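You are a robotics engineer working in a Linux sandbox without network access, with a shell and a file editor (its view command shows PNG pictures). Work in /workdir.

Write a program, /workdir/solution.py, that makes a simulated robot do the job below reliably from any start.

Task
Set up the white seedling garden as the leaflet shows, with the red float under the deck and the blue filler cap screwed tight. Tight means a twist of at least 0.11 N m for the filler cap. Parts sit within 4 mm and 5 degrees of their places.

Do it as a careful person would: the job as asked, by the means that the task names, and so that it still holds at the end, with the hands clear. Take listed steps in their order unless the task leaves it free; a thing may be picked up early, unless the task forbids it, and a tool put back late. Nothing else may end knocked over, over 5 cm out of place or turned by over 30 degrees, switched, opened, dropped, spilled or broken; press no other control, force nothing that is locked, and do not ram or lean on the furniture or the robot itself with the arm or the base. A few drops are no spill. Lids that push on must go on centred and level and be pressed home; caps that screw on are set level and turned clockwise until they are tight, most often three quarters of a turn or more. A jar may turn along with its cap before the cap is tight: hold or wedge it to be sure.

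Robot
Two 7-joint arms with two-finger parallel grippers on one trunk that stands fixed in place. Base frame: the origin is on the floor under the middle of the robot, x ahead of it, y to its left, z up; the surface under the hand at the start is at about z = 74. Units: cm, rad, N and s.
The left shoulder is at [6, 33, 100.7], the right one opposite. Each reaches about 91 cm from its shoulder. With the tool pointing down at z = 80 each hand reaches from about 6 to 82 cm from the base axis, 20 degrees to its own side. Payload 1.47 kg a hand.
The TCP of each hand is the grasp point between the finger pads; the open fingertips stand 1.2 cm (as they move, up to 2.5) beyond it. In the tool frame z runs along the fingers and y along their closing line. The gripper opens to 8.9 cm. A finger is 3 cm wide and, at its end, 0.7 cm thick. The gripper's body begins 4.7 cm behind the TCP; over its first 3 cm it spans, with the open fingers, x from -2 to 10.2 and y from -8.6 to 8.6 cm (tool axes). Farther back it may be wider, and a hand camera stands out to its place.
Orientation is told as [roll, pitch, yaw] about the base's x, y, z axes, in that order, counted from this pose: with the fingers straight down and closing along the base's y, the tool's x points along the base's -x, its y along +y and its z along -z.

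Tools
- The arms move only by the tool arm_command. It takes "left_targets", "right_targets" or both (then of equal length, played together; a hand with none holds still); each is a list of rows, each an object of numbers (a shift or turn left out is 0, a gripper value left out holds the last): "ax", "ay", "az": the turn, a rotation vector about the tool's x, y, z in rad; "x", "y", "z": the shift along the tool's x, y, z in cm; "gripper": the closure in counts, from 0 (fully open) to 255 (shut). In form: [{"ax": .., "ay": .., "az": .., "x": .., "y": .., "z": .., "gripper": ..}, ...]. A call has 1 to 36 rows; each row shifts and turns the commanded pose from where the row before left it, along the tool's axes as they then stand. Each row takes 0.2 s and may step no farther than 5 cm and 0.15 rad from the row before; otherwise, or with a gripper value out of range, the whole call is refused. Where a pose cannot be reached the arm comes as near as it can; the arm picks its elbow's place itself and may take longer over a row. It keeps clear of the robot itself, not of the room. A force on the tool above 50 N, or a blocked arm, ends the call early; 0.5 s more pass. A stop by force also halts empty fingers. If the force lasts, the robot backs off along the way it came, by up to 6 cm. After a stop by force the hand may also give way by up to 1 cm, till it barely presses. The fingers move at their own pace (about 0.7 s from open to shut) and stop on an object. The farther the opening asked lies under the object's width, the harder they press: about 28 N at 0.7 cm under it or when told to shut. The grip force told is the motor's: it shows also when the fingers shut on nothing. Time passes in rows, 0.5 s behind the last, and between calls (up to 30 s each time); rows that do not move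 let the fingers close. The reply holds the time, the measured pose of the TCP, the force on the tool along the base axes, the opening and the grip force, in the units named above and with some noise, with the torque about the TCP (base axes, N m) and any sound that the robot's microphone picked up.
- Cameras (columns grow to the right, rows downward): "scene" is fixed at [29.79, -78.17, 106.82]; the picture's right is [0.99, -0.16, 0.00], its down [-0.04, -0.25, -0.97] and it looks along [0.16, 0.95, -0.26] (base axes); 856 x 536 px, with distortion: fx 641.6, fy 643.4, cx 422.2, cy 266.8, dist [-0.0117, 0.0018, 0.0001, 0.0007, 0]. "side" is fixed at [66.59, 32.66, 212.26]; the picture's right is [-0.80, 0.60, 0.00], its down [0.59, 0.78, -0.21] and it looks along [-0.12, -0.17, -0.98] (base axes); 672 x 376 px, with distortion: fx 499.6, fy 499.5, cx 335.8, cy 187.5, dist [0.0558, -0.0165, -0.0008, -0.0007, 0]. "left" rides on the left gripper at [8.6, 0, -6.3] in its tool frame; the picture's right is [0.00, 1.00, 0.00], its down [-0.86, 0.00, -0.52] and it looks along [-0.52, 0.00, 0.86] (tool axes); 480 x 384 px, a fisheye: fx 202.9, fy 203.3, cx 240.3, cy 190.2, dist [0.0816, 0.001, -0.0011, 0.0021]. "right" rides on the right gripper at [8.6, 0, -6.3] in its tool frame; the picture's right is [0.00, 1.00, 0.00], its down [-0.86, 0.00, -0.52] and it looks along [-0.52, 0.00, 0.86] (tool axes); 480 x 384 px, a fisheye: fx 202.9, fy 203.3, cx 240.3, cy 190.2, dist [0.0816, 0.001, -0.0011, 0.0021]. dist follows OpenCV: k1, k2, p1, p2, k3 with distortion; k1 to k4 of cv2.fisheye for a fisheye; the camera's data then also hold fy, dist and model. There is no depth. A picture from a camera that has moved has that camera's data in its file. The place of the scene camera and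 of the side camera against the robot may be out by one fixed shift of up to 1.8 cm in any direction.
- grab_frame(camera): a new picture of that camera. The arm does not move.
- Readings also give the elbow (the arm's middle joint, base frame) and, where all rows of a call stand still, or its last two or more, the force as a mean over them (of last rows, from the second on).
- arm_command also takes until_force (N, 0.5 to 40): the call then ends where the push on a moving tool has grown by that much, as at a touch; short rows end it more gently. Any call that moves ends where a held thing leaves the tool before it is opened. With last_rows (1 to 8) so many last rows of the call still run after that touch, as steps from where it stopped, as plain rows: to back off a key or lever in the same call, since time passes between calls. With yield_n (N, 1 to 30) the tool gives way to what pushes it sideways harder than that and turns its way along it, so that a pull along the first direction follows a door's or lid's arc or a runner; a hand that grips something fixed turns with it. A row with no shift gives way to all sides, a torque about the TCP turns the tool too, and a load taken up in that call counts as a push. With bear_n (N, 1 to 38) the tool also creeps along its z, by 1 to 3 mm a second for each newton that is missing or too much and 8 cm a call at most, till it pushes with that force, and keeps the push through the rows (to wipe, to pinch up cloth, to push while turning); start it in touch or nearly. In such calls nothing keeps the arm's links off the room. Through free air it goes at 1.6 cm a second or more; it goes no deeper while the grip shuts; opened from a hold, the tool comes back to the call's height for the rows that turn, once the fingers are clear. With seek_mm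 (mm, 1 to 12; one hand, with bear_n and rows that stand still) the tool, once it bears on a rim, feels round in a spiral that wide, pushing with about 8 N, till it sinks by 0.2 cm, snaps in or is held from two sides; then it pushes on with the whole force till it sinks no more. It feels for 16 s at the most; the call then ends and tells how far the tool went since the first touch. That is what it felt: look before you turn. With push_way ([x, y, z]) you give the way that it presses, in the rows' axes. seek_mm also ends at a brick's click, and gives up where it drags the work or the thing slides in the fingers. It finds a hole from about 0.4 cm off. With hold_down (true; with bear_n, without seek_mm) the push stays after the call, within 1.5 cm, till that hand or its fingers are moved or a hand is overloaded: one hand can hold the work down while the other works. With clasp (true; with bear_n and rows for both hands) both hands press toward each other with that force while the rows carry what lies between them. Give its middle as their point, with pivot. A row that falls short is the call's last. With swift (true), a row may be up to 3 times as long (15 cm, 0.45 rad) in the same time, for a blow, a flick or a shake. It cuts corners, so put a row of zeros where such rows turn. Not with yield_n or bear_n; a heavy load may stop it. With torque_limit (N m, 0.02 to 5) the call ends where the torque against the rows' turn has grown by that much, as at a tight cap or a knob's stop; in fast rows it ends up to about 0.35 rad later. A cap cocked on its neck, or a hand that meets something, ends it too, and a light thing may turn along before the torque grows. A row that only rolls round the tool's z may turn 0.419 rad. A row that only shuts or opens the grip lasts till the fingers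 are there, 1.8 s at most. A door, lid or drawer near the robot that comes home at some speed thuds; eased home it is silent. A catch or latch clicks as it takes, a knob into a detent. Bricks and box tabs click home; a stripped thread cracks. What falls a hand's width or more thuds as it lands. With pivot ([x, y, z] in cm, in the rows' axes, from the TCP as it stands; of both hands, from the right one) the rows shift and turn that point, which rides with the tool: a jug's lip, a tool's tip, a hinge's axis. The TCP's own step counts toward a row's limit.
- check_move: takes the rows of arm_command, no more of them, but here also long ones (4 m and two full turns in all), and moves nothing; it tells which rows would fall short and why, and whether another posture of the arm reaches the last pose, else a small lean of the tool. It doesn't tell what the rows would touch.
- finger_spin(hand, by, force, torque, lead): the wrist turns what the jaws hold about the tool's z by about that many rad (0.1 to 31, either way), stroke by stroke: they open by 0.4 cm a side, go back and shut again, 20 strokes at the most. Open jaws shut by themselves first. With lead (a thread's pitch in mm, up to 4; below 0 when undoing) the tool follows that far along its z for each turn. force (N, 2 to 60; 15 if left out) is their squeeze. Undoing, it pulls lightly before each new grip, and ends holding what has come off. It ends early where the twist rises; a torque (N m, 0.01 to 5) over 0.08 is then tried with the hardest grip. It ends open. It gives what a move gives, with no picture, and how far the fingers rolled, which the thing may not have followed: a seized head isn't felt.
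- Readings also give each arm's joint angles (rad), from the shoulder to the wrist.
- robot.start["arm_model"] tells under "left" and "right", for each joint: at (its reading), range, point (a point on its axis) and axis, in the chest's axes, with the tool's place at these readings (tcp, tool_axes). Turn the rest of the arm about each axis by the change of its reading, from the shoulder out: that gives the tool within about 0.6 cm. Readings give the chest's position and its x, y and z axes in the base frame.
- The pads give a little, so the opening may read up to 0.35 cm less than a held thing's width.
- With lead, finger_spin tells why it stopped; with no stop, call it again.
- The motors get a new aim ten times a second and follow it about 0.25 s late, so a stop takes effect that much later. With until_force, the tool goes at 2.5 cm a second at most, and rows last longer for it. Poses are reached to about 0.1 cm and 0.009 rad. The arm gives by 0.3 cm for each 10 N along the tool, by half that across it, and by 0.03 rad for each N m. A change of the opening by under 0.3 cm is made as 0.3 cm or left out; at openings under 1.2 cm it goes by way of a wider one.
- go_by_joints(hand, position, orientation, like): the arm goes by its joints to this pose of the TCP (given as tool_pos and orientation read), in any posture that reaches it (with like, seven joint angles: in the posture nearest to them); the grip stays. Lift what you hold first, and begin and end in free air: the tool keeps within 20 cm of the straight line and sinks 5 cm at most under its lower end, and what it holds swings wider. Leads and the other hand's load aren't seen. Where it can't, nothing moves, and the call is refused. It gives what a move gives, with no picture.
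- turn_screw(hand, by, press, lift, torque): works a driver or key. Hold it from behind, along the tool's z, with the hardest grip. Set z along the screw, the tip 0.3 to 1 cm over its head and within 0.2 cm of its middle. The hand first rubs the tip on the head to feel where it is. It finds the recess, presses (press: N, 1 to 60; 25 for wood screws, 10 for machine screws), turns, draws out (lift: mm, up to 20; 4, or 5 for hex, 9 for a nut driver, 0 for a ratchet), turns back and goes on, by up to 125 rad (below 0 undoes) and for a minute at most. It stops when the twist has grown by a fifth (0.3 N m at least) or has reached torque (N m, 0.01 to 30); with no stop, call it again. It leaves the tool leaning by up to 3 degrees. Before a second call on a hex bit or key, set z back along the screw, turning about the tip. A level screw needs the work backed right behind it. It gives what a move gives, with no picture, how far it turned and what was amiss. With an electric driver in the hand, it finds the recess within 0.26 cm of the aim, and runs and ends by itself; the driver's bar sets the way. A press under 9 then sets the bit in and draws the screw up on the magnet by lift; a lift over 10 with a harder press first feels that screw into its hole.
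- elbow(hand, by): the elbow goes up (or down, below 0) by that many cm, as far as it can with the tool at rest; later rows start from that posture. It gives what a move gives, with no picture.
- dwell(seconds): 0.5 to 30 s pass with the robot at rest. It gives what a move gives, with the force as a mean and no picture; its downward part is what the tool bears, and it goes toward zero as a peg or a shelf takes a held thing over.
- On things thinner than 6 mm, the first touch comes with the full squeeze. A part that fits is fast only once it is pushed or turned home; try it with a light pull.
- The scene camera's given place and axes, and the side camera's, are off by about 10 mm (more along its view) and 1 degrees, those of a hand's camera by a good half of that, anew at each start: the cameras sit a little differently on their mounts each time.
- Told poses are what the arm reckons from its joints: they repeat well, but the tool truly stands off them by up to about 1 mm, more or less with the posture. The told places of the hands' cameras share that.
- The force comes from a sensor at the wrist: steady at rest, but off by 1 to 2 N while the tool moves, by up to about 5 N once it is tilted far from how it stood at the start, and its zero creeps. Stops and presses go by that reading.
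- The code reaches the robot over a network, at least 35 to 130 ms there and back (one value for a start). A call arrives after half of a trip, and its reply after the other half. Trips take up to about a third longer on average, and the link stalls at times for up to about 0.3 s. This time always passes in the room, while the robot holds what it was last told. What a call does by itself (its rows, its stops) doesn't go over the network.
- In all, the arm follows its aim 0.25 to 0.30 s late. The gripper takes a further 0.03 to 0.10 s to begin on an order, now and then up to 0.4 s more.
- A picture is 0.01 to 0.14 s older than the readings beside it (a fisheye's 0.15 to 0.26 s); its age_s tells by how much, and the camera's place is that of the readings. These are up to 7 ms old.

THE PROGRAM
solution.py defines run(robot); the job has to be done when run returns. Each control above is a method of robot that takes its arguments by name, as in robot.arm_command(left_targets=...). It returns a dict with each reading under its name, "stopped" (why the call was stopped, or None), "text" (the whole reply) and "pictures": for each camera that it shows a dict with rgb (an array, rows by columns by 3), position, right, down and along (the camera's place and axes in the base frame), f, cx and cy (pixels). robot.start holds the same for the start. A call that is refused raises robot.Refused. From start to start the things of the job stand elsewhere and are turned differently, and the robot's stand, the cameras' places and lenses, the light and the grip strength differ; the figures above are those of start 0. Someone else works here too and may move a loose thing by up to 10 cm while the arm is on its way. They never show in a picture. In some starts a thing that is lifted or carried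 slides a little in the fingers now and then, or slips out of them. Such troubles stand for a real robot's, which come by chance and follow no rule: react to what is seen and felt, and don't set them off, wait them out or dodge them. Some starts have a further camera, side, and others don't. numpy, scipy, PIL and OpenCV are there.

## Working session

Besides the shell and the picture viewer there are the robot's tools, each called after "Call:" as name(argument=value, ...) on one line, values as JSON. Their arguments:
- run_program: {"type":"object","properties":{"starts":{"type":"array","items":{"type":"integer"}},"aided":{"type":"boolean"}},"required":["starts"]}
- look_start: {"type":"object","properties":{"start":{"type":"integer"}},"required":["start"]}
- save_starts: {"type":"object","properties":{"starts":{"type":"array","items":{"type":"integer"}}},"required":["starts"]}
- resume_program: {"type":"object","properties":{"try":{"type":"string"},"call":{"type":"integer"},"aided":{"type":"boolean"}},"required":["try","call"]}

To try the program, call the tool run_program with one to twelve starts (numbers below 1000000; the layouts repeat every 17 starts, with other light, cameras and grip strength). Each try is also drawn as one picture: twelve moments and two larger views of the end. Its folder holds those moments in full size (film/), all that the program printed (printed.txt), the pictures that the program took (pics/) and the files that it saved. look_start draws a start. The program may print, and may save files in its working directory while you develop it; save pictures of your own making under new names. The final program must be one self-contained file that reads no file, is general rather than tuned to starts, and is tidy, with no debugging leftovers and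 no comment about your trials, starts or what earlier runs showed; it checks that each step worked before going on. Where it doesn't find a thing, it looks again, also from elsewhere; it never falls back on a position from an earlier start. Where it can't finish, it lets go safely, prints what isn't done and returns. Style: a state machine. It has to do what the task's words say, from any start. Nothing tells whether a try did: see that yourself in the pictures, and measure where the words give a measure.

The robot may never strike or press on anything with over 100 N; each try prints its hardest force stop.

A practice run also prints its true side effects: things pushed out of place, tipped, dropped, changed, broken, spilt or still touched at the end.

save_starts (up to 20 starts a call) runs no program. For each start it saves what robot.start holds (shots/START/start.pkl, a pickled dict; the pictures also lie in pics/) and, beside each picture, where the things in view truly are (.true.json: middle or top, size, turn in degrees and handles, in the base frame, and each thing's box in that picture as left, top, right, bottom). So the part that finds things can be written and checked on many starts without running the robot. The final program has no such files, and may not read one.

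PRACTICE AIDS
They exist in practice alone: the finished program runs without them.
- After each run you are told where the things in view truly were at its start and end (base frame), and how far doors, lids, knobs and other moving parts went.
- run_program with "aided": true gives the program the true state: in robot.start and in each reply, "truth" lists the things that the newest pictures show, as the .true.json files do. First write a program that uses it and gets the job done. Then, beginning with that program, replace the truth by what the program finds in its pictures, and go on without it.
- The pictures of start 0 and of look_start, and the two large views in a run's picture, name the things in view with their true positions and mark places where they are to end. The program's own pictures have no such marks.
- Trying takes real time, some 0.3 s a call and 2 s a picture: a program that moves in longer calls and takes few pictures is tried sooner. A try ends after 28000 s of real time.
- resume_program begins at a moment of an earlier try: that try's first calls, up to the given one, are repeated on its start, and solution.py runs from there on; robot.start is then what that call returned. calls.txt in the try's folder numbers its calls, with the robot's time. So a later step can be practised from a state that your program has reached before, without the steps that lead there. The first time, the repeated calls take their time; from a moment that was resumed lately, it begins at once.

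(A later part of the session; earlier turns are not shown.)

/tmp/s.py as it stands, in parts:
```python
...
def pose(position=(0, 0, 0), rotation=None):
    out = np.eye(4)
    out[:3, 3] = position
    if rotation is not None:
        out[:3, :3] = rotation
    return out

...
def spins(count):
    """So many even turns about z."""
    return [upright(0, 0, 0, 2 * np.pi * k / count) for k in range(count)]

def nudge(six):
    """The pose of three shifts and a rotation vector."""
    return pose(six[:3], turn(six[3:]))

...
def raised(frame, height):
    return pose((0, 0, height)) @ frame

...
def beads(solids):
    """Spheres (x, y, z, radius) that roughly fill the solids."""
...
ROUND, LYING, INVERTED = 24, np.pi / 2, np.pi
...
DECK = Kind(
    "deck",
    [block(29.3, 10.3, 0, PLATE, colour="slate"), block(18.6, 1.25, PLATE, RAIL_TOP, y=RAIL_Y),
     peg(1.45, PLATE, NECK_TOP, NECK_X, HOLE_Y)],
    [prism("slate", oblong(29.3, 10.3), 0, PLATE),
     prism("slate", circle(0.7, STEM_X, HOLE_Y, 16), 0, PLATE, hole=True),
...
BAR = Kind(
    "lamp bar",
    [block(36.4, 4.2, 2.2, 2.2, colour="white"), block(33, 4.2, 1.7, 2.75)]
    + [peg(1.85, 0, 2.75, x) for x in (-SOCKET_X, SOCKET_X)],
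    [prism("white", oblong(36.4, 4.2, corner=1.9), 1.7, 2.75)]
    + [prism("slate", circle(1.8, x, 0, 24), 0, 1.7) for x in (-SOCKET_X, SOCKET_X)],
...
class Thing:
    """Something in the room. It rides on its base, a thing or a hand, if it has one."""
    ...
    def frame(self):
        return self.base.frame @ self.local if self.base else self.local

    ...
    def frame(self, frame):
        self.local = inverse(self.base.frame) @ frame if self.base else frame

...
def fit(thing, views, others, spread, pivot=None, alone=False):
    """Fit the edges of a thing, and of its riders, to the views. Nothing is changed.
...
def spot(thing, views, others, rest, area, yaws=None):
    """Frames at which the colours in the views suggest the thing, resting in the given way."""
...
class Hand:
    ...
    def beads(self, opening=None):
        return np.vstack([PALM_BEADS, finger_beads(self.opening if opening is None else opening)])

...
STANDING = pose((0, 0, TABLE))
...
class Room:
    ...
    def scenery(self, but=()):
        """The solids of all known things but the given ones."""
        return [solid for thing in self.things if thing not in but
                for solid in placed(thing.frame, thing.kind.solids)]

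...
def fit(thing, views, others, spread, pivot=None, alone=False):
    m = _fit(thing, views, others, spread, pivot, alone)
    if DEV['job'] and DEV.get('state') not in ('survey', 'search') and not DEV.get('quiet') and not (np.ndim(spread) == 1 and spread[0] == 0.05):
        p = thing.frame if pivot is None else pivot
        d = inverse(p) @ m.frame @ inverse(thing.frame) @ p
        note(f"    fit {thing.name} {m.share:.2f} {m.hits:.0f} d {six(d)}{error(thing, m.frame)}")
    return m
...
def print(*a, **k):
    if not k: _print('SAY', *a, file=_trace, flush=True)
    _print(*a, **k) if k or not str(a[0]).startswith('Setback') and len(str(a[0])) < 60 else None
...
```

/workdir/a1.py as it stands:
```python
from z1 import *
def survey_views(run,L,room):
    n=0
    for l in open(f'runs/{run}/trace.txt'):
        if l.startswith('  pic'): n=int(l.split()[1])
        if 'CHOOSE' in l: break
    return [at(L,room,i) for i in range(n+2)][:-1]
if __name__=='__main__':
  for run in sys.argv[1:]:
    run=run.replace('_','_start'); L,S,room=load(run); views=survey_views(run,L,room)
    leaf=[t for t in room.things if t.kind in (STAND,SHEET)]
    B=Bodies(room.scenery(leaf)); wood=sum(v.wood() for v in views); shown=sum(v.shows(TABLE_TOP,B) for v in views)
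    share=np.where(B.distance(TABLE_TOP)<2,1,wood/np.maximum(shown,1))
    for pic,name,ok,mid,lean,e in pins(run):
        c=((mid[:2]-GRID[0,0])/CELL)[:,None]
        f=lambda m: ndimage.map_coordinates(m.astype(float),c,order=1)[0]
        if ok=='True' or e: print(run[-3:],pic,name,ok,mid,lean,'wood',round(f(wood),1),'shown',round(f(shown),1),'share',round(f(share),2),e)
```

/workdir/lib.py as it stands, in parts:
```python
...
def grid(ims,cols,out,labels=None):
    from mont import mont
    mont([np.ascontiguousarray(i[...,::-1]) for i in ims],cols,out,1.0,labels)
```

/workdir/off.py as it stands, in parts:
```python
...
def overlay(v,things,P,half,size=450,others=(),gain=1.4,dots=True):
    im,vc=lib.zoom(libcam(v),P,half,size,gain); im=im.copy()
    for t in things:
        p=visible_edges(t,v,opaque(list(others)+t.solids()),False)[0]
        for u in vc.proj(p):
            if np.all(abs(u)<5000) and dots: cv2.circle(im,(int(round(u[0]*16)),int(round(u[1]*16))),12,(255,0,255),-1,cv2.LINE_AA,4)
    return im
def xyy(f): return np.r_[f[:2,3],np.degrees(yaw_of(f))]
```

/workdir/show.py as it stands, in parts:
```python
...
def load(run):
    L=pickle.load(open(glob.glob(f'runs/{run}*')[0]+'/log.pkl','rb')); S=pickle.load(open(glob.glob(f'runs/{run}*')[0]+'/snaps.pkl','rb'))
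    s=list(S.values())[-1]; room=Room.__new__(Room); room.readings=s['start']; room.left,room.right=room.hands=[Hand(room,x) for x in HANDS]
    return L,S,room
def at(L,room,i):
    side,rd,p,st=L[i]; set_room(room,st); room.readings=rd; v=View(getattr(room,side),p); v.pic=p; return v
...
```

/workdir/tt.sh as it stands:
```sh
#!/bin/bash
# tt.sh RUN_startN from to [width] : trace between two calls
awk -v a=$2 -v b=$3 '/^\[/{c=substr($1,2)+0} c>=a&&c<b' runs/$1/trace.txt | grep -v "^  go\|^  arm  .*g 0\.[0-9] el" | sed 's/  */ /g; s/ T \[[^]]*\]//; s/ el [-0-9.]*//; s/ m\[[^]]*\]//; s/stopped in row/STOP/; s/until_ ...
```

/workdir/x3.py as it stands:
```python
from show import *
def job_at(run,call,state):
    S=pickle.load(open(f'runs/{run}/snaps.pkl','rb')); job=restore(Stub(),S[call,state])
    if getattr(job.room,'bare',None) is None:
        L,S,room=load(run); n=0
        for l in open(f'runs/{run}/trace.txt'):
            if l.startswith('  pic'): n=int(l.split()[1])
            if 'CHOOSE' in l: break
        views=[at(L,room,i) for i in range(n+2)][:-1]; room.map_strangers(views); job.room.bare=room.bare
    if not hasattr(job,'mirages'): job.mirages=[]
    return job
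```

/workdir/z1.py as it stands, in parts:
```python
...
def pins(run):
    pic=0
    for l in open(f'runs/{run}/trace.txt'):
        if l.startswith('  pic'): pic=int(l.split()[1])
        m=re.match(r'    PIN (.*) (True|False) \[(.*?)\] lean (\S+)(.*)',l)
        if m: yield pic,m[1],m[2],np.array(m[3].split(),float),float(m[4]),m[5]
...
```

View /workdir/runs/044_start198/film.png

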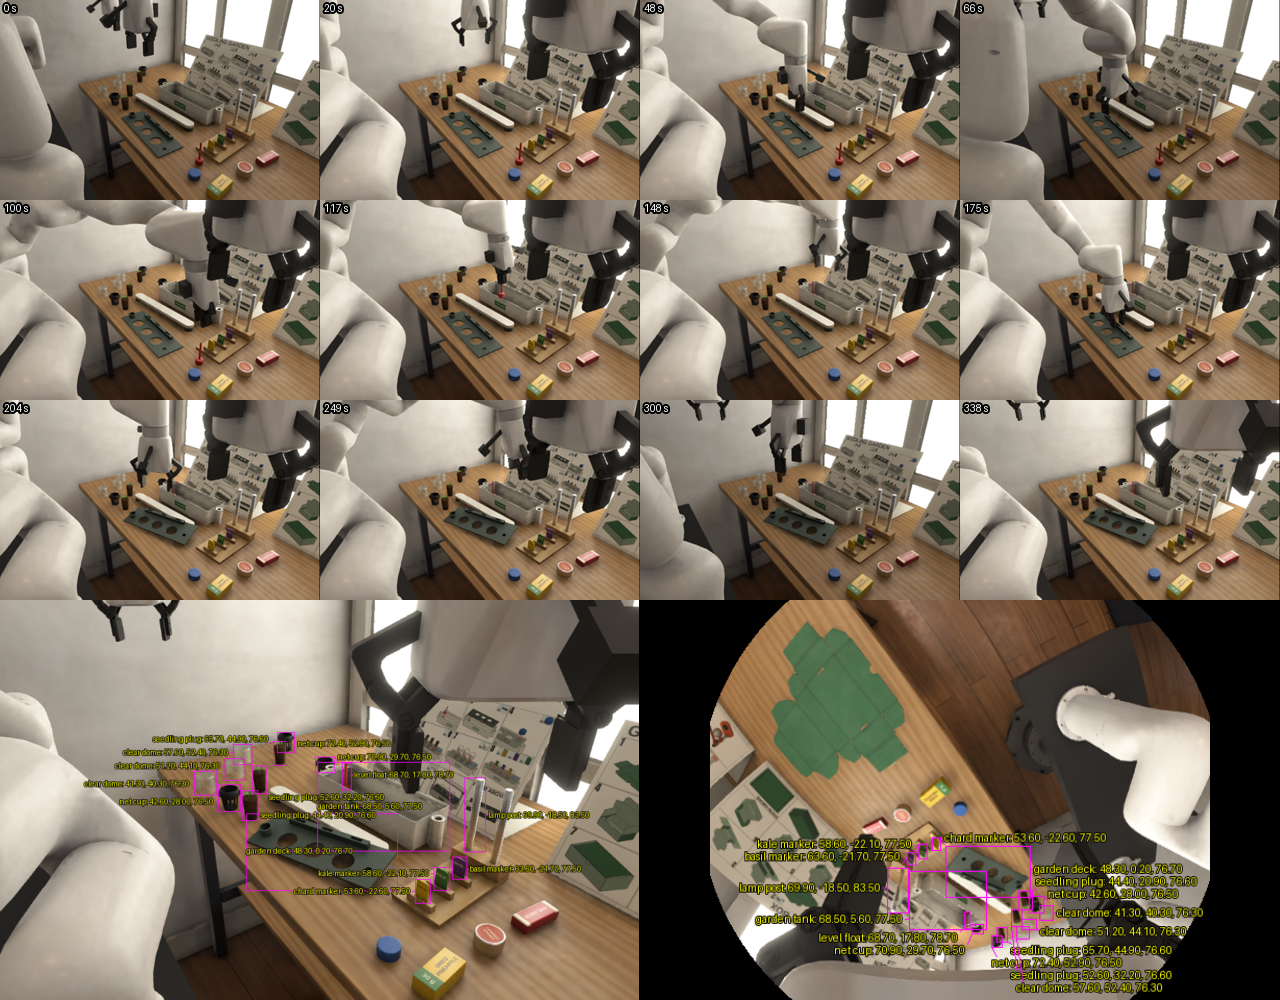

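```bash
cd /workdir && ./tt.sh 044_start207 120 160 170 | head -50; ./tt.sh 044_start224 120 140 170 | head -20; ./tt.sh 044_start198 100 180 150 | head -60; cat src/e_arm.py
```

```text
[128] CHOOSE t=189
[128] APPROACH t=189 cap [ 85.22 -32.31] right tilt 0.45 DRAW
 arm [60.15,-7.53,94.09] F [0.2,0.3,0.0] w 0.0 g 21.9 5.4s 
 pic 34
 fit cap 0.92 47 d [-0.03 0.1 0. 0. 0. -0.06]
[133] DRAW t=200
 arm {'uf': 4.0} [85.77,-32.57,80.69] F [-0.1,0.1,0.1] w 0.0 g 22.1 3.5s 
 arm {'uf': 4.0} [85.81,-32.51,76.84] F [0.2,-0.3,1.7] w 0.0 g 22.4 4.6s 
SAY Setback: the fingers didn't come down on the cap
[135] RECOVER t=208
 arm {'uf': 8} [85.82,-32.45,84.6] F [-0.1,0.0,-0.1] w 0.8 g 0.1 4.5s 
[137] CHOOSE t=214
[137] SEARCH t=214
 pic 35
 pic 36
 pic 37
 best cap 0.05 8 d [ 0.3 0.62 1.88 1.44 -0.86 0. ] lean 0.03
 find cap lean 0.0 z 74 77[ 91.4 -32.2]
 find cap lean 1.6 z 76 16[ 89.9 -31.3] 15[ 91.5 -32.1] 11[ 91.4 -32.3]
 find cap lean 3.1 z 76 103[ 91.4 -32.2]
 find cap lean 0.0 z 80 10[72.2 3.6] 3[67.9 3.5]
 find cap lean 1.6 z 82 20[73.4 -1.2] 12[72.4 -7.5] 9[74. 2.8]
 find cap lean 3.1 z 82 17[65.6 7. ] 13[72.2 3.8] 6[67.9 4.1]
 pic 38
 best cap 0.83 295 d [ 0.08 -0. 0.05 -0.67 -8.65 0. ] lean 2.99
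 best cap 0.77 274 d [-0.06 -0.01 0.04 -0.7 8.65 0.45] lean 3.14
 PIN cap True [ 91.38 -32.2 74.88] lean 3.14 
[158] CHOOSE t=250
SAY No hand has a way to take the cap from where it seems to be.
[158] CHOOSE t=250
[158] SEARCH t=250
 pic 39
 pic 40
 best cap 0.84 151 d [ -0.08 0.05 0.22 -1.63 -11.09 0. ] lean 2.95
 find cap lean 0.0 z 74 50[ 91.4 -32.2]
 find cap lean 1.6 z 76 40[ 89.9 -31.1] 37[ 91.4 -32.1] 35[83.9 30.5]
 find cap lean 3.1 z 76 66[ 91.4 -32.2] 7[73. 20.7]
 find cap lean 0.0 z 80 5[72.3 4.1]
 find cap lean 1.6 z 82 30[73.6 -0.6] 10[69.9 6.3] 10[72.8 -5.7]
 find cap lean 3.1 z 82 8[65. 5.7] 4[72.3 4.1]
 pic 41
 pic 42
 pic 43
 best cap 0.41 133 d [-0.45 -0.27 0.03 -0.2 -3.6 -0. ] lean 1.51
 best cap 0.40 141 d [ -0.29 1.47 -0.51 -2.2 -2.92 -35.17] lean 1.57
 PIN cap False [82.88 32.56 75.76] lean 1.57 
 pic 44
 pic 45
 pic 46
 best cap 0.30 66 d [ 0.5 -0.24 0.23 -8.43 -3.18 -0. ] lean 1.52
[128] CHOOSE t=187
[128] APPROACH t=187 cap [ 85.24 -32.38] right tilt 0.45 DRAW
 arm [60.13,-7.61,94.11] F [0.4,0.2,-0.2] w 0.0 g 16.8 5.2s 
 pic 34
 fit cap 0.86 44 d [-0.05 -0.01 0. 0. 0. 0.09]
[132] DRAW t=195
 arm {'uf': 4.0} [85.75,-32.69,80.57] F [0.2,0.2,0.0] w 0.0 g 16.9 3.5s 
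 arm {'uf': 4.0} [85.79,-32.6,78.61] F [0.6,0.3,0.0] w 0.0 g 15.1 3.3s STOP 14d): the force on the tool changed by as much as was asked; the
 arm {'bear_n': 8} [81.03,-32.57,78.62] F [3.0,0.4,7.7] w 0.0 g 15.0 3.2s 
 arm [80.9,-32.64,86.77] F [0.2,0.2,0.1] w 0.0 g 16.9 1.3s 
 pic 35
 fit cap 0.90 46 d [ 0.78 0.56 0. 0. 0. -0.21]
[138] CHOOSE t=208
[138] APPROACH t=208 filler cap [ 81.39 -32.24] right tilt 0.30
 pic 36
 fit cap 0.92 47 d [-0.06 0.03 0. 0. 0. 0. ]
[104] CARRY t=180
SAY Setback: the left arm was stopped, or lost its load, on its way
[106] RECOVER t=183
 arm {'uf': 8} [52.49,1.6,98.77] F [-0.2,0.9,0.2] w 2.08 g 0.0 3.9s 
[108] CHOOSE t=188
[108] SEARCH t=188
 pic 29
 pic 30
 pic 31
 best deck 0.11 116 d [ 3.99 3.19 -19.89 -0.5 -1.96 -49.21] lean 0.04 e [-3.4 -1.1 -0.6]
 best deck 0.20 142 d [ -9.09 -17.69 -13.84 0.65 0.53 137.03] lean 0.01
 pic 32
 pic 33
 pic 34
 best deck 0.13 255 d [ 4.27 2.77 -19.97 0.18 -0.52 -50.88] lean 0.02 e [-3.3 -0.6 -0.7]
 best deck 0.21 276 d [ -9.17 -17.65 -13.88 0.65 0.78 137.17] lean 0.01
 pic 35
 pic 36
 pic 37
 best deck 0.16 296 d [ 4.24 3.11 -19.91 1.2 0.61 -46.62] lean 0.02 e [-3.5 -0.8 -0.6]
 best deck 0.22 300 d [ -9.2 -17.85 -14.09 1.62 -0.31 136.43] lean 0.01
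 pic 38
 pic 39
 pic 40
 pic 41
 best deck 0.16 317 d [ 4.19 3.19 -19.99 -0.45 1.09 -46.89] lean 0.01 e [-3.6 -0.9 -0.7]
 best deck 0.25 399 d [ -9. -18.14 -14.27 0.25 1.09 137.29] lean 0.01
 pic 42
 pic 43
 pic 44
 best deck 0.16 261 d [ 4.45 2.95 -20.13 0.16 0.9 -47.9 ] lean 0.01 e [-3.6 -0.6 -0.8]
 best deck 0.31 401 d [ -9.03 -17.88 -13.94 0.8 0.35 137.09] lean 0.00
 pic 45
 pic 46
 pic 47
 best deck 0.16 301 d [ 4.57 2.78 -19.63 -0.14 -1.3 -48.25] lean 0.03 e [-3.6 -0.4 -0.3]
 best deck 0.26 275 d [ -9.43 -17.94 -14.4 -0.8 -1.33 137.38] lean 0.03
 pic 48
 pic 49
 pic 50
 best deck 0.17 320 d [ 4.47 2.65 -19.44 -0.95 0.39 -46.84] lean 0.01 e [-3.4 -0.3 -0.1]
 best deck 0.21 147 d [ -8.89 -18.05 -15.1 0.01 -0.13 138.2 ] lean 0.01
SAY The deck is nowhere to be seen.
[179] FINISH t=333
SAY Not done: deck, filler cap, net cup at the float's end, net cup in the middle, net cup at the cap's end, plug at the float's end, plug in the midd
cpu 54.335812419

# ---------------------------------------------------------------- the arms' geometry

FULL_OPENING, WRIST = 8.9, 24.7
ARM_MARGIN, HAND_MARGIN = 1.5, 0.1
ELBOW_OFFSETS = (0.0, -6.0, 6.0, -12.0, 12.0, -19.0, 19.0)


def fingertip(opening):
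    """How far the fingertips stand beyond the TCP."""
    return np.sqrt(5.5 ** 2 - (opening / 2 - 0.9) ** 2) - 3.0


def finger_beads(opening):
    """Spheres (x, y, z, radius) for the fingers and their knuckles, in the tool frame."""
    tip, y = fingertip(opening), opening / 2
    rows = [(x, y + 0.35, tip - z, 0.4) for x in (-1.1, -0.4, 0.4, 1.1) for z in (0.35, 1.1)]
    rows += [(x, y + 0.7, tip - z, 0.75) for x in (-0.75, 0.75) for z in (2.2, 3.3, 4.4)]
    rows += [(0, y + 1.7, tip - 5.6, 1.5), (0, 4.0 + 0.72 * y, tip - 7.2, 1.6)]
    return np.vstack([rows, np.multiply(rows, (1, -1, 1, 1))])


PALM_BEADS = np.array(
    [(0, y, -7.1, 2.7) for y in (-2.9, 0, 2.9)] + [(0, y, -10.8, 3.2) for y in (-2.3, 2.3)]
    + [(0, y, -15, 3.9) for y in (-1.5, 1.5)]
    + [(-3.8, 0, -9.7, 2.7), (9.3, 0, -8.1, 2.4), (6.8, 0, -10, 1.1), (4.8, 0, -11.3, 1.1)])


class Arm:
    """The kinematics and bulk of one arm, for many postures at once."""

    def __init__(self, start, side):
        model = start["arm_model"][side]
        chest = pose(start["chest position"], np.transpose(start["chest axes"]))
        self.sign = 1 if side == "left" else -1
        self.zero, self.limits = np.array(model["at"]), np.array(model["range"])
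        self.points = carry(chest, model["point"])
        self.axes = unit(np.array(model["axis"]) @ chest[:3, :3].T)
        self.tip = chest @ pose(model["tcp"], turn(turn_of(np.transpose(model["tool_axes"]))))
        self.twists = np.zeros((7, 4, 4))
        self.twists[:, :3, :3] = np.cross(np.eye(3), self.axes[:, None])
        self.twists[:, :3, 3] = np.cross(self.points, self.axes)
        self.shoulder = shoulder = self.points[0]
        elbow, wrist = self.points[3], self.points[4]
        _, back, down, out, rear, across, _ = self.axes * self.sign
        self.bulk = [
            (0, shoulder - 6.5 * back, 5.5), (1, shoulder - 10 * down - 6.5 * back, 5.5),
            (1, shoulder - 19 * down, 5.0), (2, elbow - 3 * out, 5.0),
            (2, elbow - 3 * out + 7 * down, 5.0), (3, elbow + 7.5 * out, 6.3),
            (3, wrist + 27 * rear + 7.5 * out, 5.8), (3, wrist + 27 * rear, 4.5),
            (3, wrist + 17 * rear, 4.3), (4, wrist + 7 * rear + 6 * across, 4.0),
            (4, wrist + 5.5 * across, 4.5), (4, wrist - 1.5 * across, 4.5),
            (6, carry(self.tip, (0, 0, -26)), 4.3), (6, carry(self.tip, (0, 0, -19)), 4.3)]

    def links(self, joints):
        """How each link has moved from the model's posture."""
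        angles = (joints - self.zero)[..., None, None]
        links = np.eye(4) + np.sin(angles) * self.twists
        links += (1 - np.cos(angles)) * (self.twists @ self.twists)
        for k in range(1, 7):
            links[:, k] = links[:, k - 1] @ links[:, k]
        return links

    def tools(self, joints):
        return self.links(joints)[:, 6] @ self.tip

    def spheres(self, joints, hand):
        """The centres and radii of the arm's spheres, followed by those of the hand."""
        links = self.links(joints)
        centres = [links[:, k, :3, :3] @ centre + links[:, k, :3, 3] for k, centre, _ in self.bulk]
        held = carry(links[:, 6] @ self.tip, hand[:, :3])
        radii = np.r_[[radius + ARM_MARGIN for _, _, radius in self.bulk], hand[:, 3] + HAND_MARGIN]
        return np.concatenate([np.stack(centres, axis=1), held], axis=1), radii

    def seeds(self, goals):
        """Elbow-up postures that point toward the goals."""
        away = goals[:, :3, 3] - WRIST * goals[:, :3, 2] - self.shoulder
        bearing = np.arctan2(away[:, 1], away[:, 0])
        reach = np.clip((norm(away) - 35) / 35, 0, 1)
        joints = np.tile([0.0, -0.4, 0.0, 2.2, 0.0, 1.3, 0.1], (len(goals), 1))
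        joints[:, 0] = -self.sign * bearing
        return joints + reach[:, None] * np.array([0, 1.4, 0, -1.5, 0, -0.2, 0])

    def solve(self, goals, joints, offsets=None):
        """Postures that reach the goals from the given ones, and which of them do.

        With offsets, the elbow is drawn that far sideways out of the arm's upright plane.
        """
        joints = np.array(joints, float)
        sideways = unit(np.cross(UP, goals[:, :3, 3] - WRIST * goals[:, :3, 2] - self.shoulder))
        for count in range(10 if offsets is None else 22):
            links = self.links(joints)
            tools = links[:, 6] @ self.tip
            axes = np.einsum("nkij,kj->nki", links[..., :3, :3], self.axes)
            points = np.einsum("nkij,kj->nki", links[..., :3, :3], self.points) + links[..., :3, 3]
            sine = np.cross(tools[:, :3, :3], goals[:, :3, :3], axis=1).sum(axis=2) / 2
            cosine = (np.sum(tools[:, :3, :3] * goals[:, :3, :3], axis=(1, 2)) - 1) / 2
            error = np.zeros((len(goals), 7))
            slope = np.zeros((len(goals), 7, 7))
            error[:, :3] = (goals - tools)[:, :3, 3] / 30
            error[:, 3:6] = unit(sine) * np.arctan2(norm(sine), cosine)[:, None]
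            slope[..., :3] = np.cross(axes, tools[:, None, :3, 3] - points) / 30
            slope[..., 3:6] = axes
            if offsets is not None and count < 15:
                swing = np.cross(axes[:, :3], points[:, 3:4] - points[:, :3])
                slope[:, :3, 6] = np.einsum("nki,ni->nk", swing, sideways) / 120
                error[:, 6] = (offsets - np.sum((points[:, 3] - self.shoulder) * sideways, 1)) / 120
            damping = (2e-4 + 0.03 * norm(error[:, :6]))[:, None, None] * np.eye(7)
            step = np.linalg.solve(slope @ slope.swapaxes(1, 2) + damping, slope @ error[..., None])
            joints += step[..., 0] / np.maximum(1, np.abs(step[:, :6]).max(axis=1) / 0.5)
        if offsets is not None:
            joints[:, 6] = wrap(joints[:, 6])
        return joints, (norm(error[:, :6]) < 2e-3) & (self.slack(joints) > 0.12)

    def slack(self, joints):
        """How far the postures are from a joint's limit, a straight elbow or a locked shoulder.

        Near that lock, a small move of the tool swings the elbow far out.
        """
        room = np.minimum(joints - self.limits[:, 0], self.limits[:, 1] - joints).min(axis=1)
        lock = np.hypot(joints[:, 1], np.cos(joints[:, 2]))
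        return np.min([room, joints[:, 3] - 0.58, lock - 0.3], axis=0)
```

View /workdir/runs/044_start207/film.png

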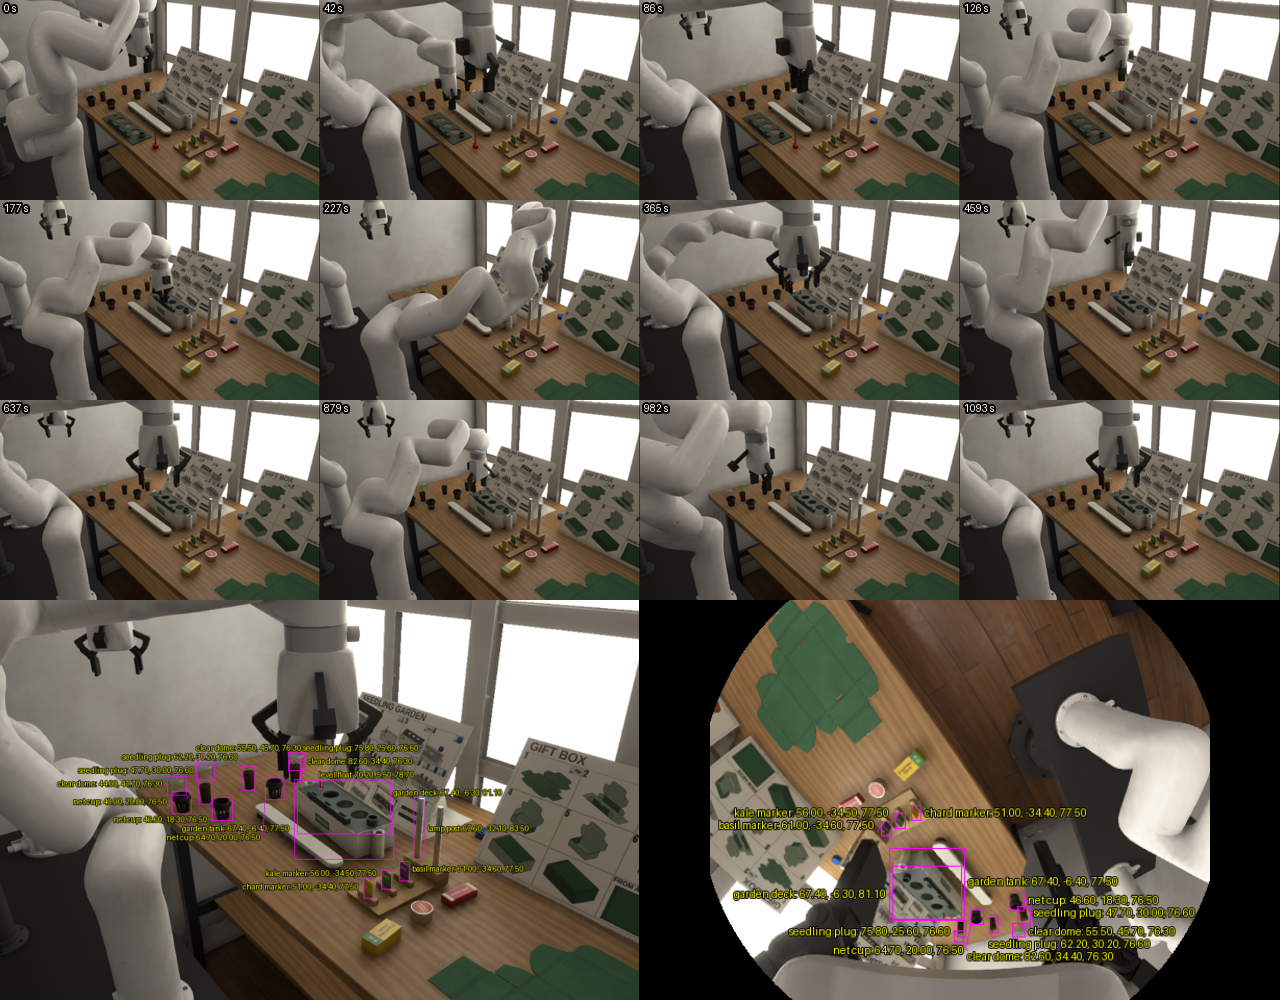

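```bash
cd /workdir && cat > t11.py <<'EOF'
from show import *
ims=[]
L,S,room=load('044_start207')
for pic,P in ((34,(85.2,-32.3,75)),(35,(90,-32.3,75)),(37,(90,-32.3,75)),(38,(91.4,-32.3,75))):
    v=at(L,room,pic); ims.append(overlay(v,[],np.array(P),10,400,[],1.2))
L,S,room=load('044_start198')
for pic in (29,30,31,33):
    v=at(L,room,pic); ims.append(overlay(v,[],np.array((48.3,0.2,76.7)),20,400,[],1.2))
print([t for t in L[30][2]['truth'] if 'deck' in t['name']] if isinstance(L[30][2]['truth'],list) else [t for t in L[30][2]['truth']['things'] if 'deck' in t['name']])
lib.grid(ims,4,'v/a.png')
EOF
python3 t11.py
```

```text
[{'name': 'garden deck', 'centre': [48.3, 0.2, 76.7], 'size': [29.3, 10.3, 2.2], 'yaw': 109.0, 'tilt': 11, 'foot_top_z': [74.0, 79.5]}]
```

View /workdir/v/a.png

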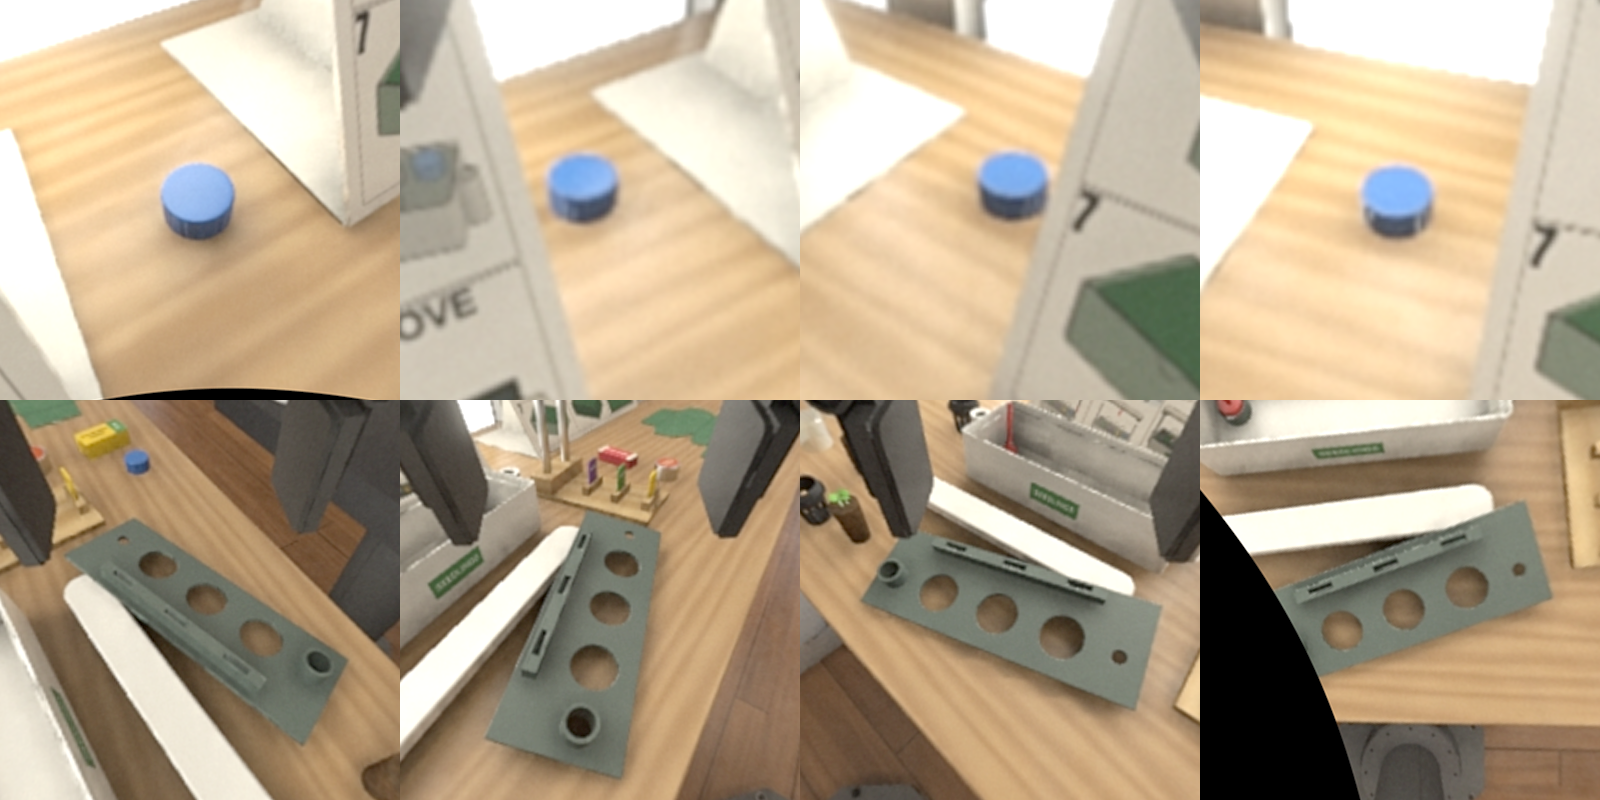

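```bash
cd /workdir && cat dev/drop.py; cat a4.py | head -40; cat a2.py; grep -h "PIN cap True" runs/*/trace.txt | awk '{print $NF}' | sort | uniq -c; grep "PIN cap True.*lean [23]" runs/*/trace.txt | cut -c1-120; grep "PIN \(deck\|lamp\)" runs/*/trace.txt | cut -c1-130 | awk -F: '!s[$1]++' | tail -30
```

```text
# practice hook: let go of some parts on purpose during their carry, or grip them off their planned hold
def _rng():
    if 'rng' not in DEV:
        r = DEV['rng'] = np.random.default_rng(int(abs(sum(DEV['start']['left_joint angles']) * 1e6 + LOG[0][2]['rgb'].sum())) if LOG else 1)
        groups = [[s.name for s in st] for st in STAGES]
        picks = r.choice(len(groups), size=NDROPS + NSLIDES, replace=False, p=np.array(WEIGHTS) / sum(WEIGHTS))
        names = [str(r.choice(groups[k])) for k in picks]
        DEV['drops'], DEV['slides'] = names[:NDROPS], names[NDROPS:]
        note('HOOK plan', DEV['drops'], DEV['slides'])
    return DEV['rng']
NDROPS, NSLIDES, WEIGHTS = 0, 5, [1, 3, 1, 1, 1, 1, 1, 1, 3]
_travel = Hand.travel
def travel(self, goal):
    job = DEV['job']; r = _rng()
    if self.riders and DEV['state'] == 'carry' and job.step.base and job.step.name in DEV['drops']:
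        stops = np.vstack([self.joints, self.route(goal)]); DEV['drops'].remove(job.step.name)
        places = self.arm.tools(stops)[:, :3, 3]; s = np.r_[0, np.cumsum(norm(np.diff(places, axis=0)) + 1e-3)]
        mid = r.uniform(0.05, .95) * s[-1]; half = min(mid, s[-1] - mid, r.uniform(3, 9)); u = mid - half; k = max(np.searchsorted(s, u), 1)
        for joints in list(stops[1:k]) + [np.array([np.interp(u, s, c) for c in stops.T])]:
            tool = self.arm.tools(joints[None])[0]
            self.room.call("go_by_joints", hand=self.side, position=tool[:3, 3].tolist(), orientation=Rotation.from_matrix(tool[:3, :3] @ TOOL_DOWN).as_euler("xyz").tolist(), like=joints.tolist())
            self.trail.append(joints)
        way = (np.array([np.interp(mid + half, s, c) for c in places.T]) - tool[:3, 3]) / 5; way[2] = max(way[2], 0)
        d = dict(zip('xyz', (self.frame[:3, :3].T @ way).tolist()))
        note('HOOK drop', job.step.name, 'at', job.part.middle + 2.5 * way, 'speed', round(5 * norm(way)))
        self.command([d, d, d, {**d, 'gripper': int(np.interp(self.opening + 2, *GRIP_COUNTS))}, d]); self.set_opening(0); self.aim = self.frame
        raise Setback(f"the {self.side} arm was stopped, or lost its load, on its way")
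    _travel(self, goal)
Hand.travel = travel
_open_to = Hand.set_opening
def set_opening(self, opening):
    job = DEV['job']; r = _rng()
    if opening == 0 and DEV['state'] == 'grasp': DEV['fake'] = None
    if opening == 0 and DEV['state'] == 'grasp' and job.step.name in DEV['slides']:
        DEV['slides'].remove(job.step.name); first = self.frame
        off = pose((0, 0, r.uniform(0, 0.6))) @ first @ nudge((r.uniform(-1, 1), 0, 0, 0, r.uniform(-.2, .2), 0)); off = raised(off, 1.6 * norm(turn_of(inverse(first) @ off)))
        self.shift(off, until_force=3); DEV['fake'] = inverse(first) @ job.part.frame
        note('HOOK slide', job.step.name, six(inverse(self.frame) @ first))
    _open_to(self, opening)
Hand.set_opening = set_opening
_carry = Job.carry
def _fooled(job):
    if DEV.get('fake') is not None: job.part.local = DEV.pop('fake')
    return _carry(job)
_fooled.__name__ = 'carry'
Job.carry = _fooled
from z1 import *
run,P=sys.argv[1].split(':'); run=run.replace('_','_start'); L,S,room=load(run); ims=[]
for pic,name,ok,mid,lean,e in pins(run):
    if pic!=int(P): continue
    views=[at(L,room,i) for i in range(pic-5,pic+1)]; views=views[3:]+views[:3]
    t=Thing(KINDS[name],resting(KINDS[name],lean,74)); t.frame=pose(mid-t.middle)@t.frame
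    ok2=room.pin_down(t,views); m=fit(t,views,room.scenery(),standing(.05)); h=Hull(t.kind,views,room.scenery(),t.middle)
    print(ok2,t.middle,m.share,m.count,h.fill(t.frame),h.admits(t))
    ims+=[overlay(v,[t],t.middle,5,260,room.scenery(),1.4,True) for v in views]
lib.grid(ims,6,'v/a.png',['']*len(ims))
"""a2.py run_start:call ... replay the guesses of a search's first looks"""
from a1 import *
from x3 import *
ims=[];labels=[]
for a in sys.argv[1:]:
    run,call,*o=a.split(':'); run=run.replace('_','_start'); L,S,room0=load(run); sv=survey_views(run,L,room0); room0.map_strangers(sv)
    job=restore(Stub(),S[int(call),'search']); room=job.room; room.bare=room0.bare; room.strangers=room0.strangers
    T=open(f'runs/{run}/trace.txt').read().split(f'[{call}] SEARCH')[1].split('\n'); pics=[]
    for l in T:
        if l.startswith('  pic'): pics.append(int(l.split()[1]))
        elif pics and l.startswith('    '): break
    views=[at(L,room0,i) for i in pics]; thing=list(room.missing)[0]; G=[]
    def pin(t,v): G.append(t.frame); return False
    room.pin_down=pin; room.look=lambda *a:[]; tried=[]; t0=time.time()
    room.refind(thing,views,tried); room.refind(thing,views,tried)
    print(a,thing.name,f'{time.time()-t0:.0f}s',[f'{p.round(1)} {lean_of(g):.1f}' for p,g in zip(tried,G)])
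    v=views[int(o[0]) if o else 1 if len(views)>1 else 0]; im=whole(v,room,False)
    for k,(p,thing.frame) in enumerate(zip(tried,G)):
        for u in (v.project(thing.outline[::9])+.5)*1.5-.5: cv2.circle(im,(int(u[0]),int(u[1])),1,[(255,0,255),(0,255,255),(0,255,0),(0,0,255)][k],-1)
    ims.append(im[:480,100:620]); labels.append(a)
lib.grid(ims,3,'v/a.png',labels)
      8 0.00
      1 0.05
      9 1.57
      1 2.96
      4 3.14
runs/031_start109/trace.txt:    PIN cap True [ 29.84 -26.63  74.88] lean 3.14 
runs/031_start112/trace.txt:    PIN cap True [ 42.48 -29.02  74.88] lean 3.14 
runs/034_start132/trace.txt:    PIN cap True [ 71.4  -11.93  81.69] lean 2.96 
runs/044_start207/trace.txt:    PIN cap True [ 91.38 -32.2   74.88] lean 3.14 
runs/044_start207/trace.txt:    PIN cap True [ 91.34 -32.24  74.88] lean 3.14 
runs/023_start72/trace.txt:    PIN deck True [41.35  1.33 74.75] lean 0.00  e [-0.  0.  0.]
runs/026_start74/trace.txt:    PIN lamp bar True [61.78  8.98 75.8 ] lean 0.00 
runs/026_start75/trace.txt:    PIN lamp bar True [ 39.91 -10.08  75.8 ] lean 0.00 
runs/026_start76/trace.txt:    PIN lamp bar True [54.17 -1.99 75.8 ] lean 0.00 
runs/026_start78/trace.txt:    PIN lamp bar True [ 63.24 -11.02  94.15] lean 0.02 
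runs/028_start85/trace.txt:    PIN deck True [34.55  1.56 74.75] lean 0.00  e [ 0.1 -0.   0. ]
runs/032_start122/trace.txt:    PIN deck True [44.63 -8.62 74.75] lean 0.00 
runs/034_start126/trace.txt:    PIN deck True [ 23.75 -14.28  74.75] lean 0.00  e [0.1 0.  0. ]
runs/034_start130/trace.txt:    PIN lamp bar True [53.79  6.5  75.2 ] lean 0.07 
runs/034_start134/trace.txt:    PIN deck True [45.24 -5.12 74.75] lean 0.00  e [-0.1  0.1 -0. ]
runs/035_start137/trace.txt:    PIN lamp bar True [ 77.39 -63.99  74.62] lean 0.01 
runs/035_start138/trace.txt:    PIN lamp bar True [58.09 -7.65 75.8 ] lean 0.00 
runs/035_start139/trace.txt:    PIN lamp bar False [79.47 51.58 75.8 ] lean 0.00 
runs/035_start140/trace.txt:    PIN lamp bar False [70.9  60.08 75.8 ] lean 0.00 
runs/035_start141/trace.txt:    PIN lamp bar True [51.54  1.17 74.18] lean 0.04 
runs/035_start142/trace.txt:    PIN lamp bar True [64.11  5.05 75.8 ] lean 0.00 
runs/035_start143/trace.txt:    PIN deck True [ 31.54 -17.7   74.75] lean 0.00  e [-0.2  0.  -0. ]
runs/035_start144/trace.txt:    PIN lamp bar True [50.98 -2.14 75.8 ] lean 0.00 
runs/040_start157/trace.txt:    PIN deck True [36.77  7.16 74.75] lean 0.00 
runs/041_start172/trace.txt:    PIN deck True [ 40.34 -11.66  74.75] lean 0.00  e [-0.1  0.1  0. ]
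runs/041_start173/trace.txt:    PIN deck True [43.43 -2.9  74.75] lean 0.00  e [ 0.  -0.1 -0. ]
runs/041_start174/trace.txt:    PIN deck True [38.8   7.18 74.75] lean 0.00  e [-0.  -0.1 -0. ]
runs/042_start180/trace.txt:    PIN deck True [36.98 -1.56 74.75] lean 0.00  e [-0.  -0.2  0. ]
runs/042_start181/trace.txt:    PIN lamp bar True [55.76  9.02 75.8 ] lean 0.00 
runs/042_start182/trace.txt:    PIN deck True [ 45.48 -10.96  74.75] lean 0.00  e [ 0.2  0.  -0. ]
runs/042_start184/trace.txt:    PIN deck True [43.55 -3.2  74.75] lean 0.00  e [0.1 0.  0. ]
runs/043_start189/trace.txt:    PIN lamp bar True [55.99 -9.31 75.8 ] lean 0.00 
runs/044_start206/trace.txt:    PIN deck True [41.57 -3.84 74.75] lean 0.00  e [-0.1 -0.1  0. ]
```

```bash
cd /workdir && n=0; for d in runs/0*; do [ -f $d/trace.txt ] || continue; grep -q HOOK $d/trace.txt && continue; grep -q "SURVEY" $d/trace.txt || continue; n=$((n+1)); awk -v d=${d#runs/} '/APPROACH/{p=$4" "$5} /^\[/{s=$2} /SAY Setback.*(lost its load|come along|in the hand|slipped out)/{print d, s, p, substr($0,14,40)}' $d/trace.txt; done; echo $n runs
```

```text
023_start72 CARRY dome in the left arm was stopped, or lost its lo
026_start78 CARRY plug at the left arm was stopped, or lost its lo
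032_start117 CARRY plug in the left arm was stopped, or lost its lo
032_start118 GRASP dome in the dome didn't come along
040_start157 GRASP deck [38.83 the deck didn't come along
043_start185 GRASP dome in the dome didn't come along
043_start190 CARRY plug at the left arm was stopped, or lost its lo
044_start197 GRASP net cup the net cup didn't come along
044_start197 CARRY dome in the left arm was stopped, or lost its lo
044_start198 CARRY deck [44.04 the left arm was stopped, or lost its lo
044_start202 GRASP plug at the plug didn't come along
96 runs
```

```bash
cd /workdir && cat > t12.py <<'EOF'
from show import *
L,S,room=load('044_start198')
views=[at(L,room,i) for i in (29,30,31)]
room.top=L[29][3]['top']
deck=Thing(DECK); others=room.scenery()
for h in (0,1.5,3,5,7):
    r=spot(deck,views,others,raised(STANDING,h),room.top+(2,-2))[:2]
    print(h,[(xyy(f).round(1),round(float(s),2)) for f,s in r])
def loose2(kind,doubt):
    var=beads(kind.solids)[:,:3].var(axis=0)
    swings=doubt/np.maximum(np.sqrt(var.sum()-var),2)/2
    return np.r_[doubt,doubt,doubt,swings*(1,1,kind.places<ROUND)]
print(loose2(DECK,1),loose2(BAR,1))
f0=spot(deck,views,others,raised(STANDING,1.5),room.top+(2,-2))[0][0]
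for doubt in (.6,1,1.5):
  t0=time.time(); out=[]
  for spin in spins(2):
    for a,b in product((-.3,0,.3),(-.15,0,.15)):
        deck.frame=f0@spin@nudge((0,0,0,a,b,0))
        m=fit(deck,views,others,loose2(DECK,doubt),pose(deck.middle,deck.frame[:3,:3]))
        deck.frame=m.frame
        m2=fit(deck,views,others,loose2(DECK,.6),pose(deck.middle,deck.frame[:3,:3]))
        out.append((round(m.share,2),round(m2.share,2)))
  print(doubt,np.array(out).T,time.time()-t0)
EOF
python3 t12.py
```

```text
0 [(array([ 49. ,   0. , 108.9]), 0.5), (array([ 48.5,   0. , -73.5]), 0.49)]
1.5 [(array([ 49. ,   0. , 108.9]), 0.64), (array([ 48.5,   0. , -73.5]), 0.63)]
3 [(array([ 48. ,   0.5, 108.9]), 0.58), (array([ 48.5,   0. , -67.8]), 0.56)]
5 [(array([ 48. ,   1. , -73.5]), 0.41), (array([ 48.5,   1. , 108.9]), 0.41)]
7 [(array([ 49.,   1., -85.]), 0.3), (array([ 49. ,   1.5, 108.9]), 0.3)]
[1.   1.   1.   0.16 0.06 0.06] [1.   1.   1.   0.25 0.05 0.05]
0.6 [[0.83 0.84 0.84 0.84 0.84 0.84 0.4  0.4  0.81 0.27 0.3  0.47 0.51 0.5  0.5  0.5  0.5  0.5 ]
 [0.84 0.84 0.84 0.84 0.84 0.84 0.84 0.84 0.84 0.3  0.3  0.5  0.5  0.5  0.5  0.5  0.5  0.5 ]] 2.236180543899536
1 [[0.82 0.84 0.84 0.7  0.84 0.84 0.62 0.83 0.82 0.47 0.3  0.48 0.5  0.5  0.38 0.5  0.5  0.5 ]
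 [0.84 0.84 0.84 0.84 0.84 0.84 0.84 0.84 0.84 0.5  0.31 0.5  0.5  0.5  0.39 0.5  0.5  0.5 ]] 2.4238996505737305
1.5 [[0.83 0.84 0.84 0.83 0.39 0.82 0.82 0.74 0.35 0.49 0.31 0.22 0.5  0.5  0.5  0.5  0.5  0.42]
 [0.84 0.84 0.84 0.84 0.84 0.84 0.84 0.84 0.84 0.5  0.41 0.24 0.5  0.5  0.5  0.5  0.5  0.5 ]] 3.1350653171539307
```

```bash
cd /workdir && cat dev/few.py; cat z1.py | head -30; cat > t11.py <<'EOF'
from z1 import *
ims=[]
for run in '031_start109','031_start112','034_start132':
    L,S,room=load(run)
    for pic,name,ok,mid,lean,e in pins(run):
        if name=='cap' and ok and lean>2.5:
            for i in (pic-5,pic-3,pic-2,pic-1,pic): ims.append(overlay(at(L,room,i),[],mid,4,260,[],1.2))
lib.grid(ims,5,'v/a.png')
EOF
python3 t11.py
```

```text
# practice hook: only some stages; a failed stage is skipped
KEEP = [1, 6, 7, 8]
STAGES[:] = [STAGES[k] for k in KEEP]
NDROPS, WEIGHTS = 3, [1e-6, 1, 1, 1]
_finish = Job.finish
def finish(job):
    room = job.room; left = job.open_steps()
    if len(left) > 1 and 'deck' in room.placed and not any(h.riders for h in room.hands):
        note('HOOK GAVE UP', [s.name for s in left[0]]); _print('gave up', left[0][0].name)
        STAGES[:] = [[s for s in st if not any(s is x for x in left[0])] for st in STAGES]
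        room.missing.clear(); job.setbacks, job.mirages, job.plan = 0, [], None
        return job.choose
    return _finish(job)
Job.finish = finish
from show import *
import re,time
TRUE = {'tank': ('tank', 3.5), 'deck': ('deck', 1.1), 'float': ('float', 4.1), 'net cup': ('cup', 2.5), 'plug': ('plug', 2.6), 'dome': ('dome', 2.3), 'post': ('post', 8.5), 'marker': ('marker', 2.3)}
def pins(run):
    pic=0
    for l in open(f'runs/{run}/trace.txt'):
        if l.startswith('  pic'): pic=int(l.split()[1])
        m=re.match(r'    PIN (.*) (True|False) \[(.*?)\] lean (\S+)(.*)',l)
        if m: yield pic,m[1],m[2],np.array(m[3].split(),float),float(m[4]),m[5]
if __name__=='__main__':
  ims=[];labels=[]
  for run in sys.argv[1:]:
    run=run.replace('_','_start'); L,S,room=load(run)
    for pic,name,ok,mid,lean,e in pins(run):
        views=[at(L,room,i) for i in range(pic-5,pic+1)]; views=views[3:]+views[:3]
        t=Thing(KINDS[name],resting(KINDS[name],lean,74)); t.frame=pose(mid-t.middle)@t.frame; DEV['truth']=L[pic][2]['truth']
        t0=time.time(); ok2=room.pin_down(t,views); m=fit(t,views,room.scenery(),standing(.05))
        T=DEV['truth'] or []; k=TRUE.get(name if 'marker' not in name else 'marker'); e2=min([t.middle-x['centre'] for x in T if k and k[0] in x['name']] or [np.zeros(3)],key=norm)
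        print(run[-3:],pic,name,ok,mid,lean,'->',ok2,t.middle,f'lean {lean_of(t.frame):.2f} share {m.share:.2f} n {m.count} free {room.is_free(t,-.3)}',e2.round(1),f'{time.time()-t0:.0f}s')
        if ok2: ims.append(overlay(views[1],[t],t.middle,4,300,room.scenery(),1.2,True)); labels.append(f'{run[-3:]}:{pic}')
  lib.grid(ims,5,'v/a.png',labels)
```

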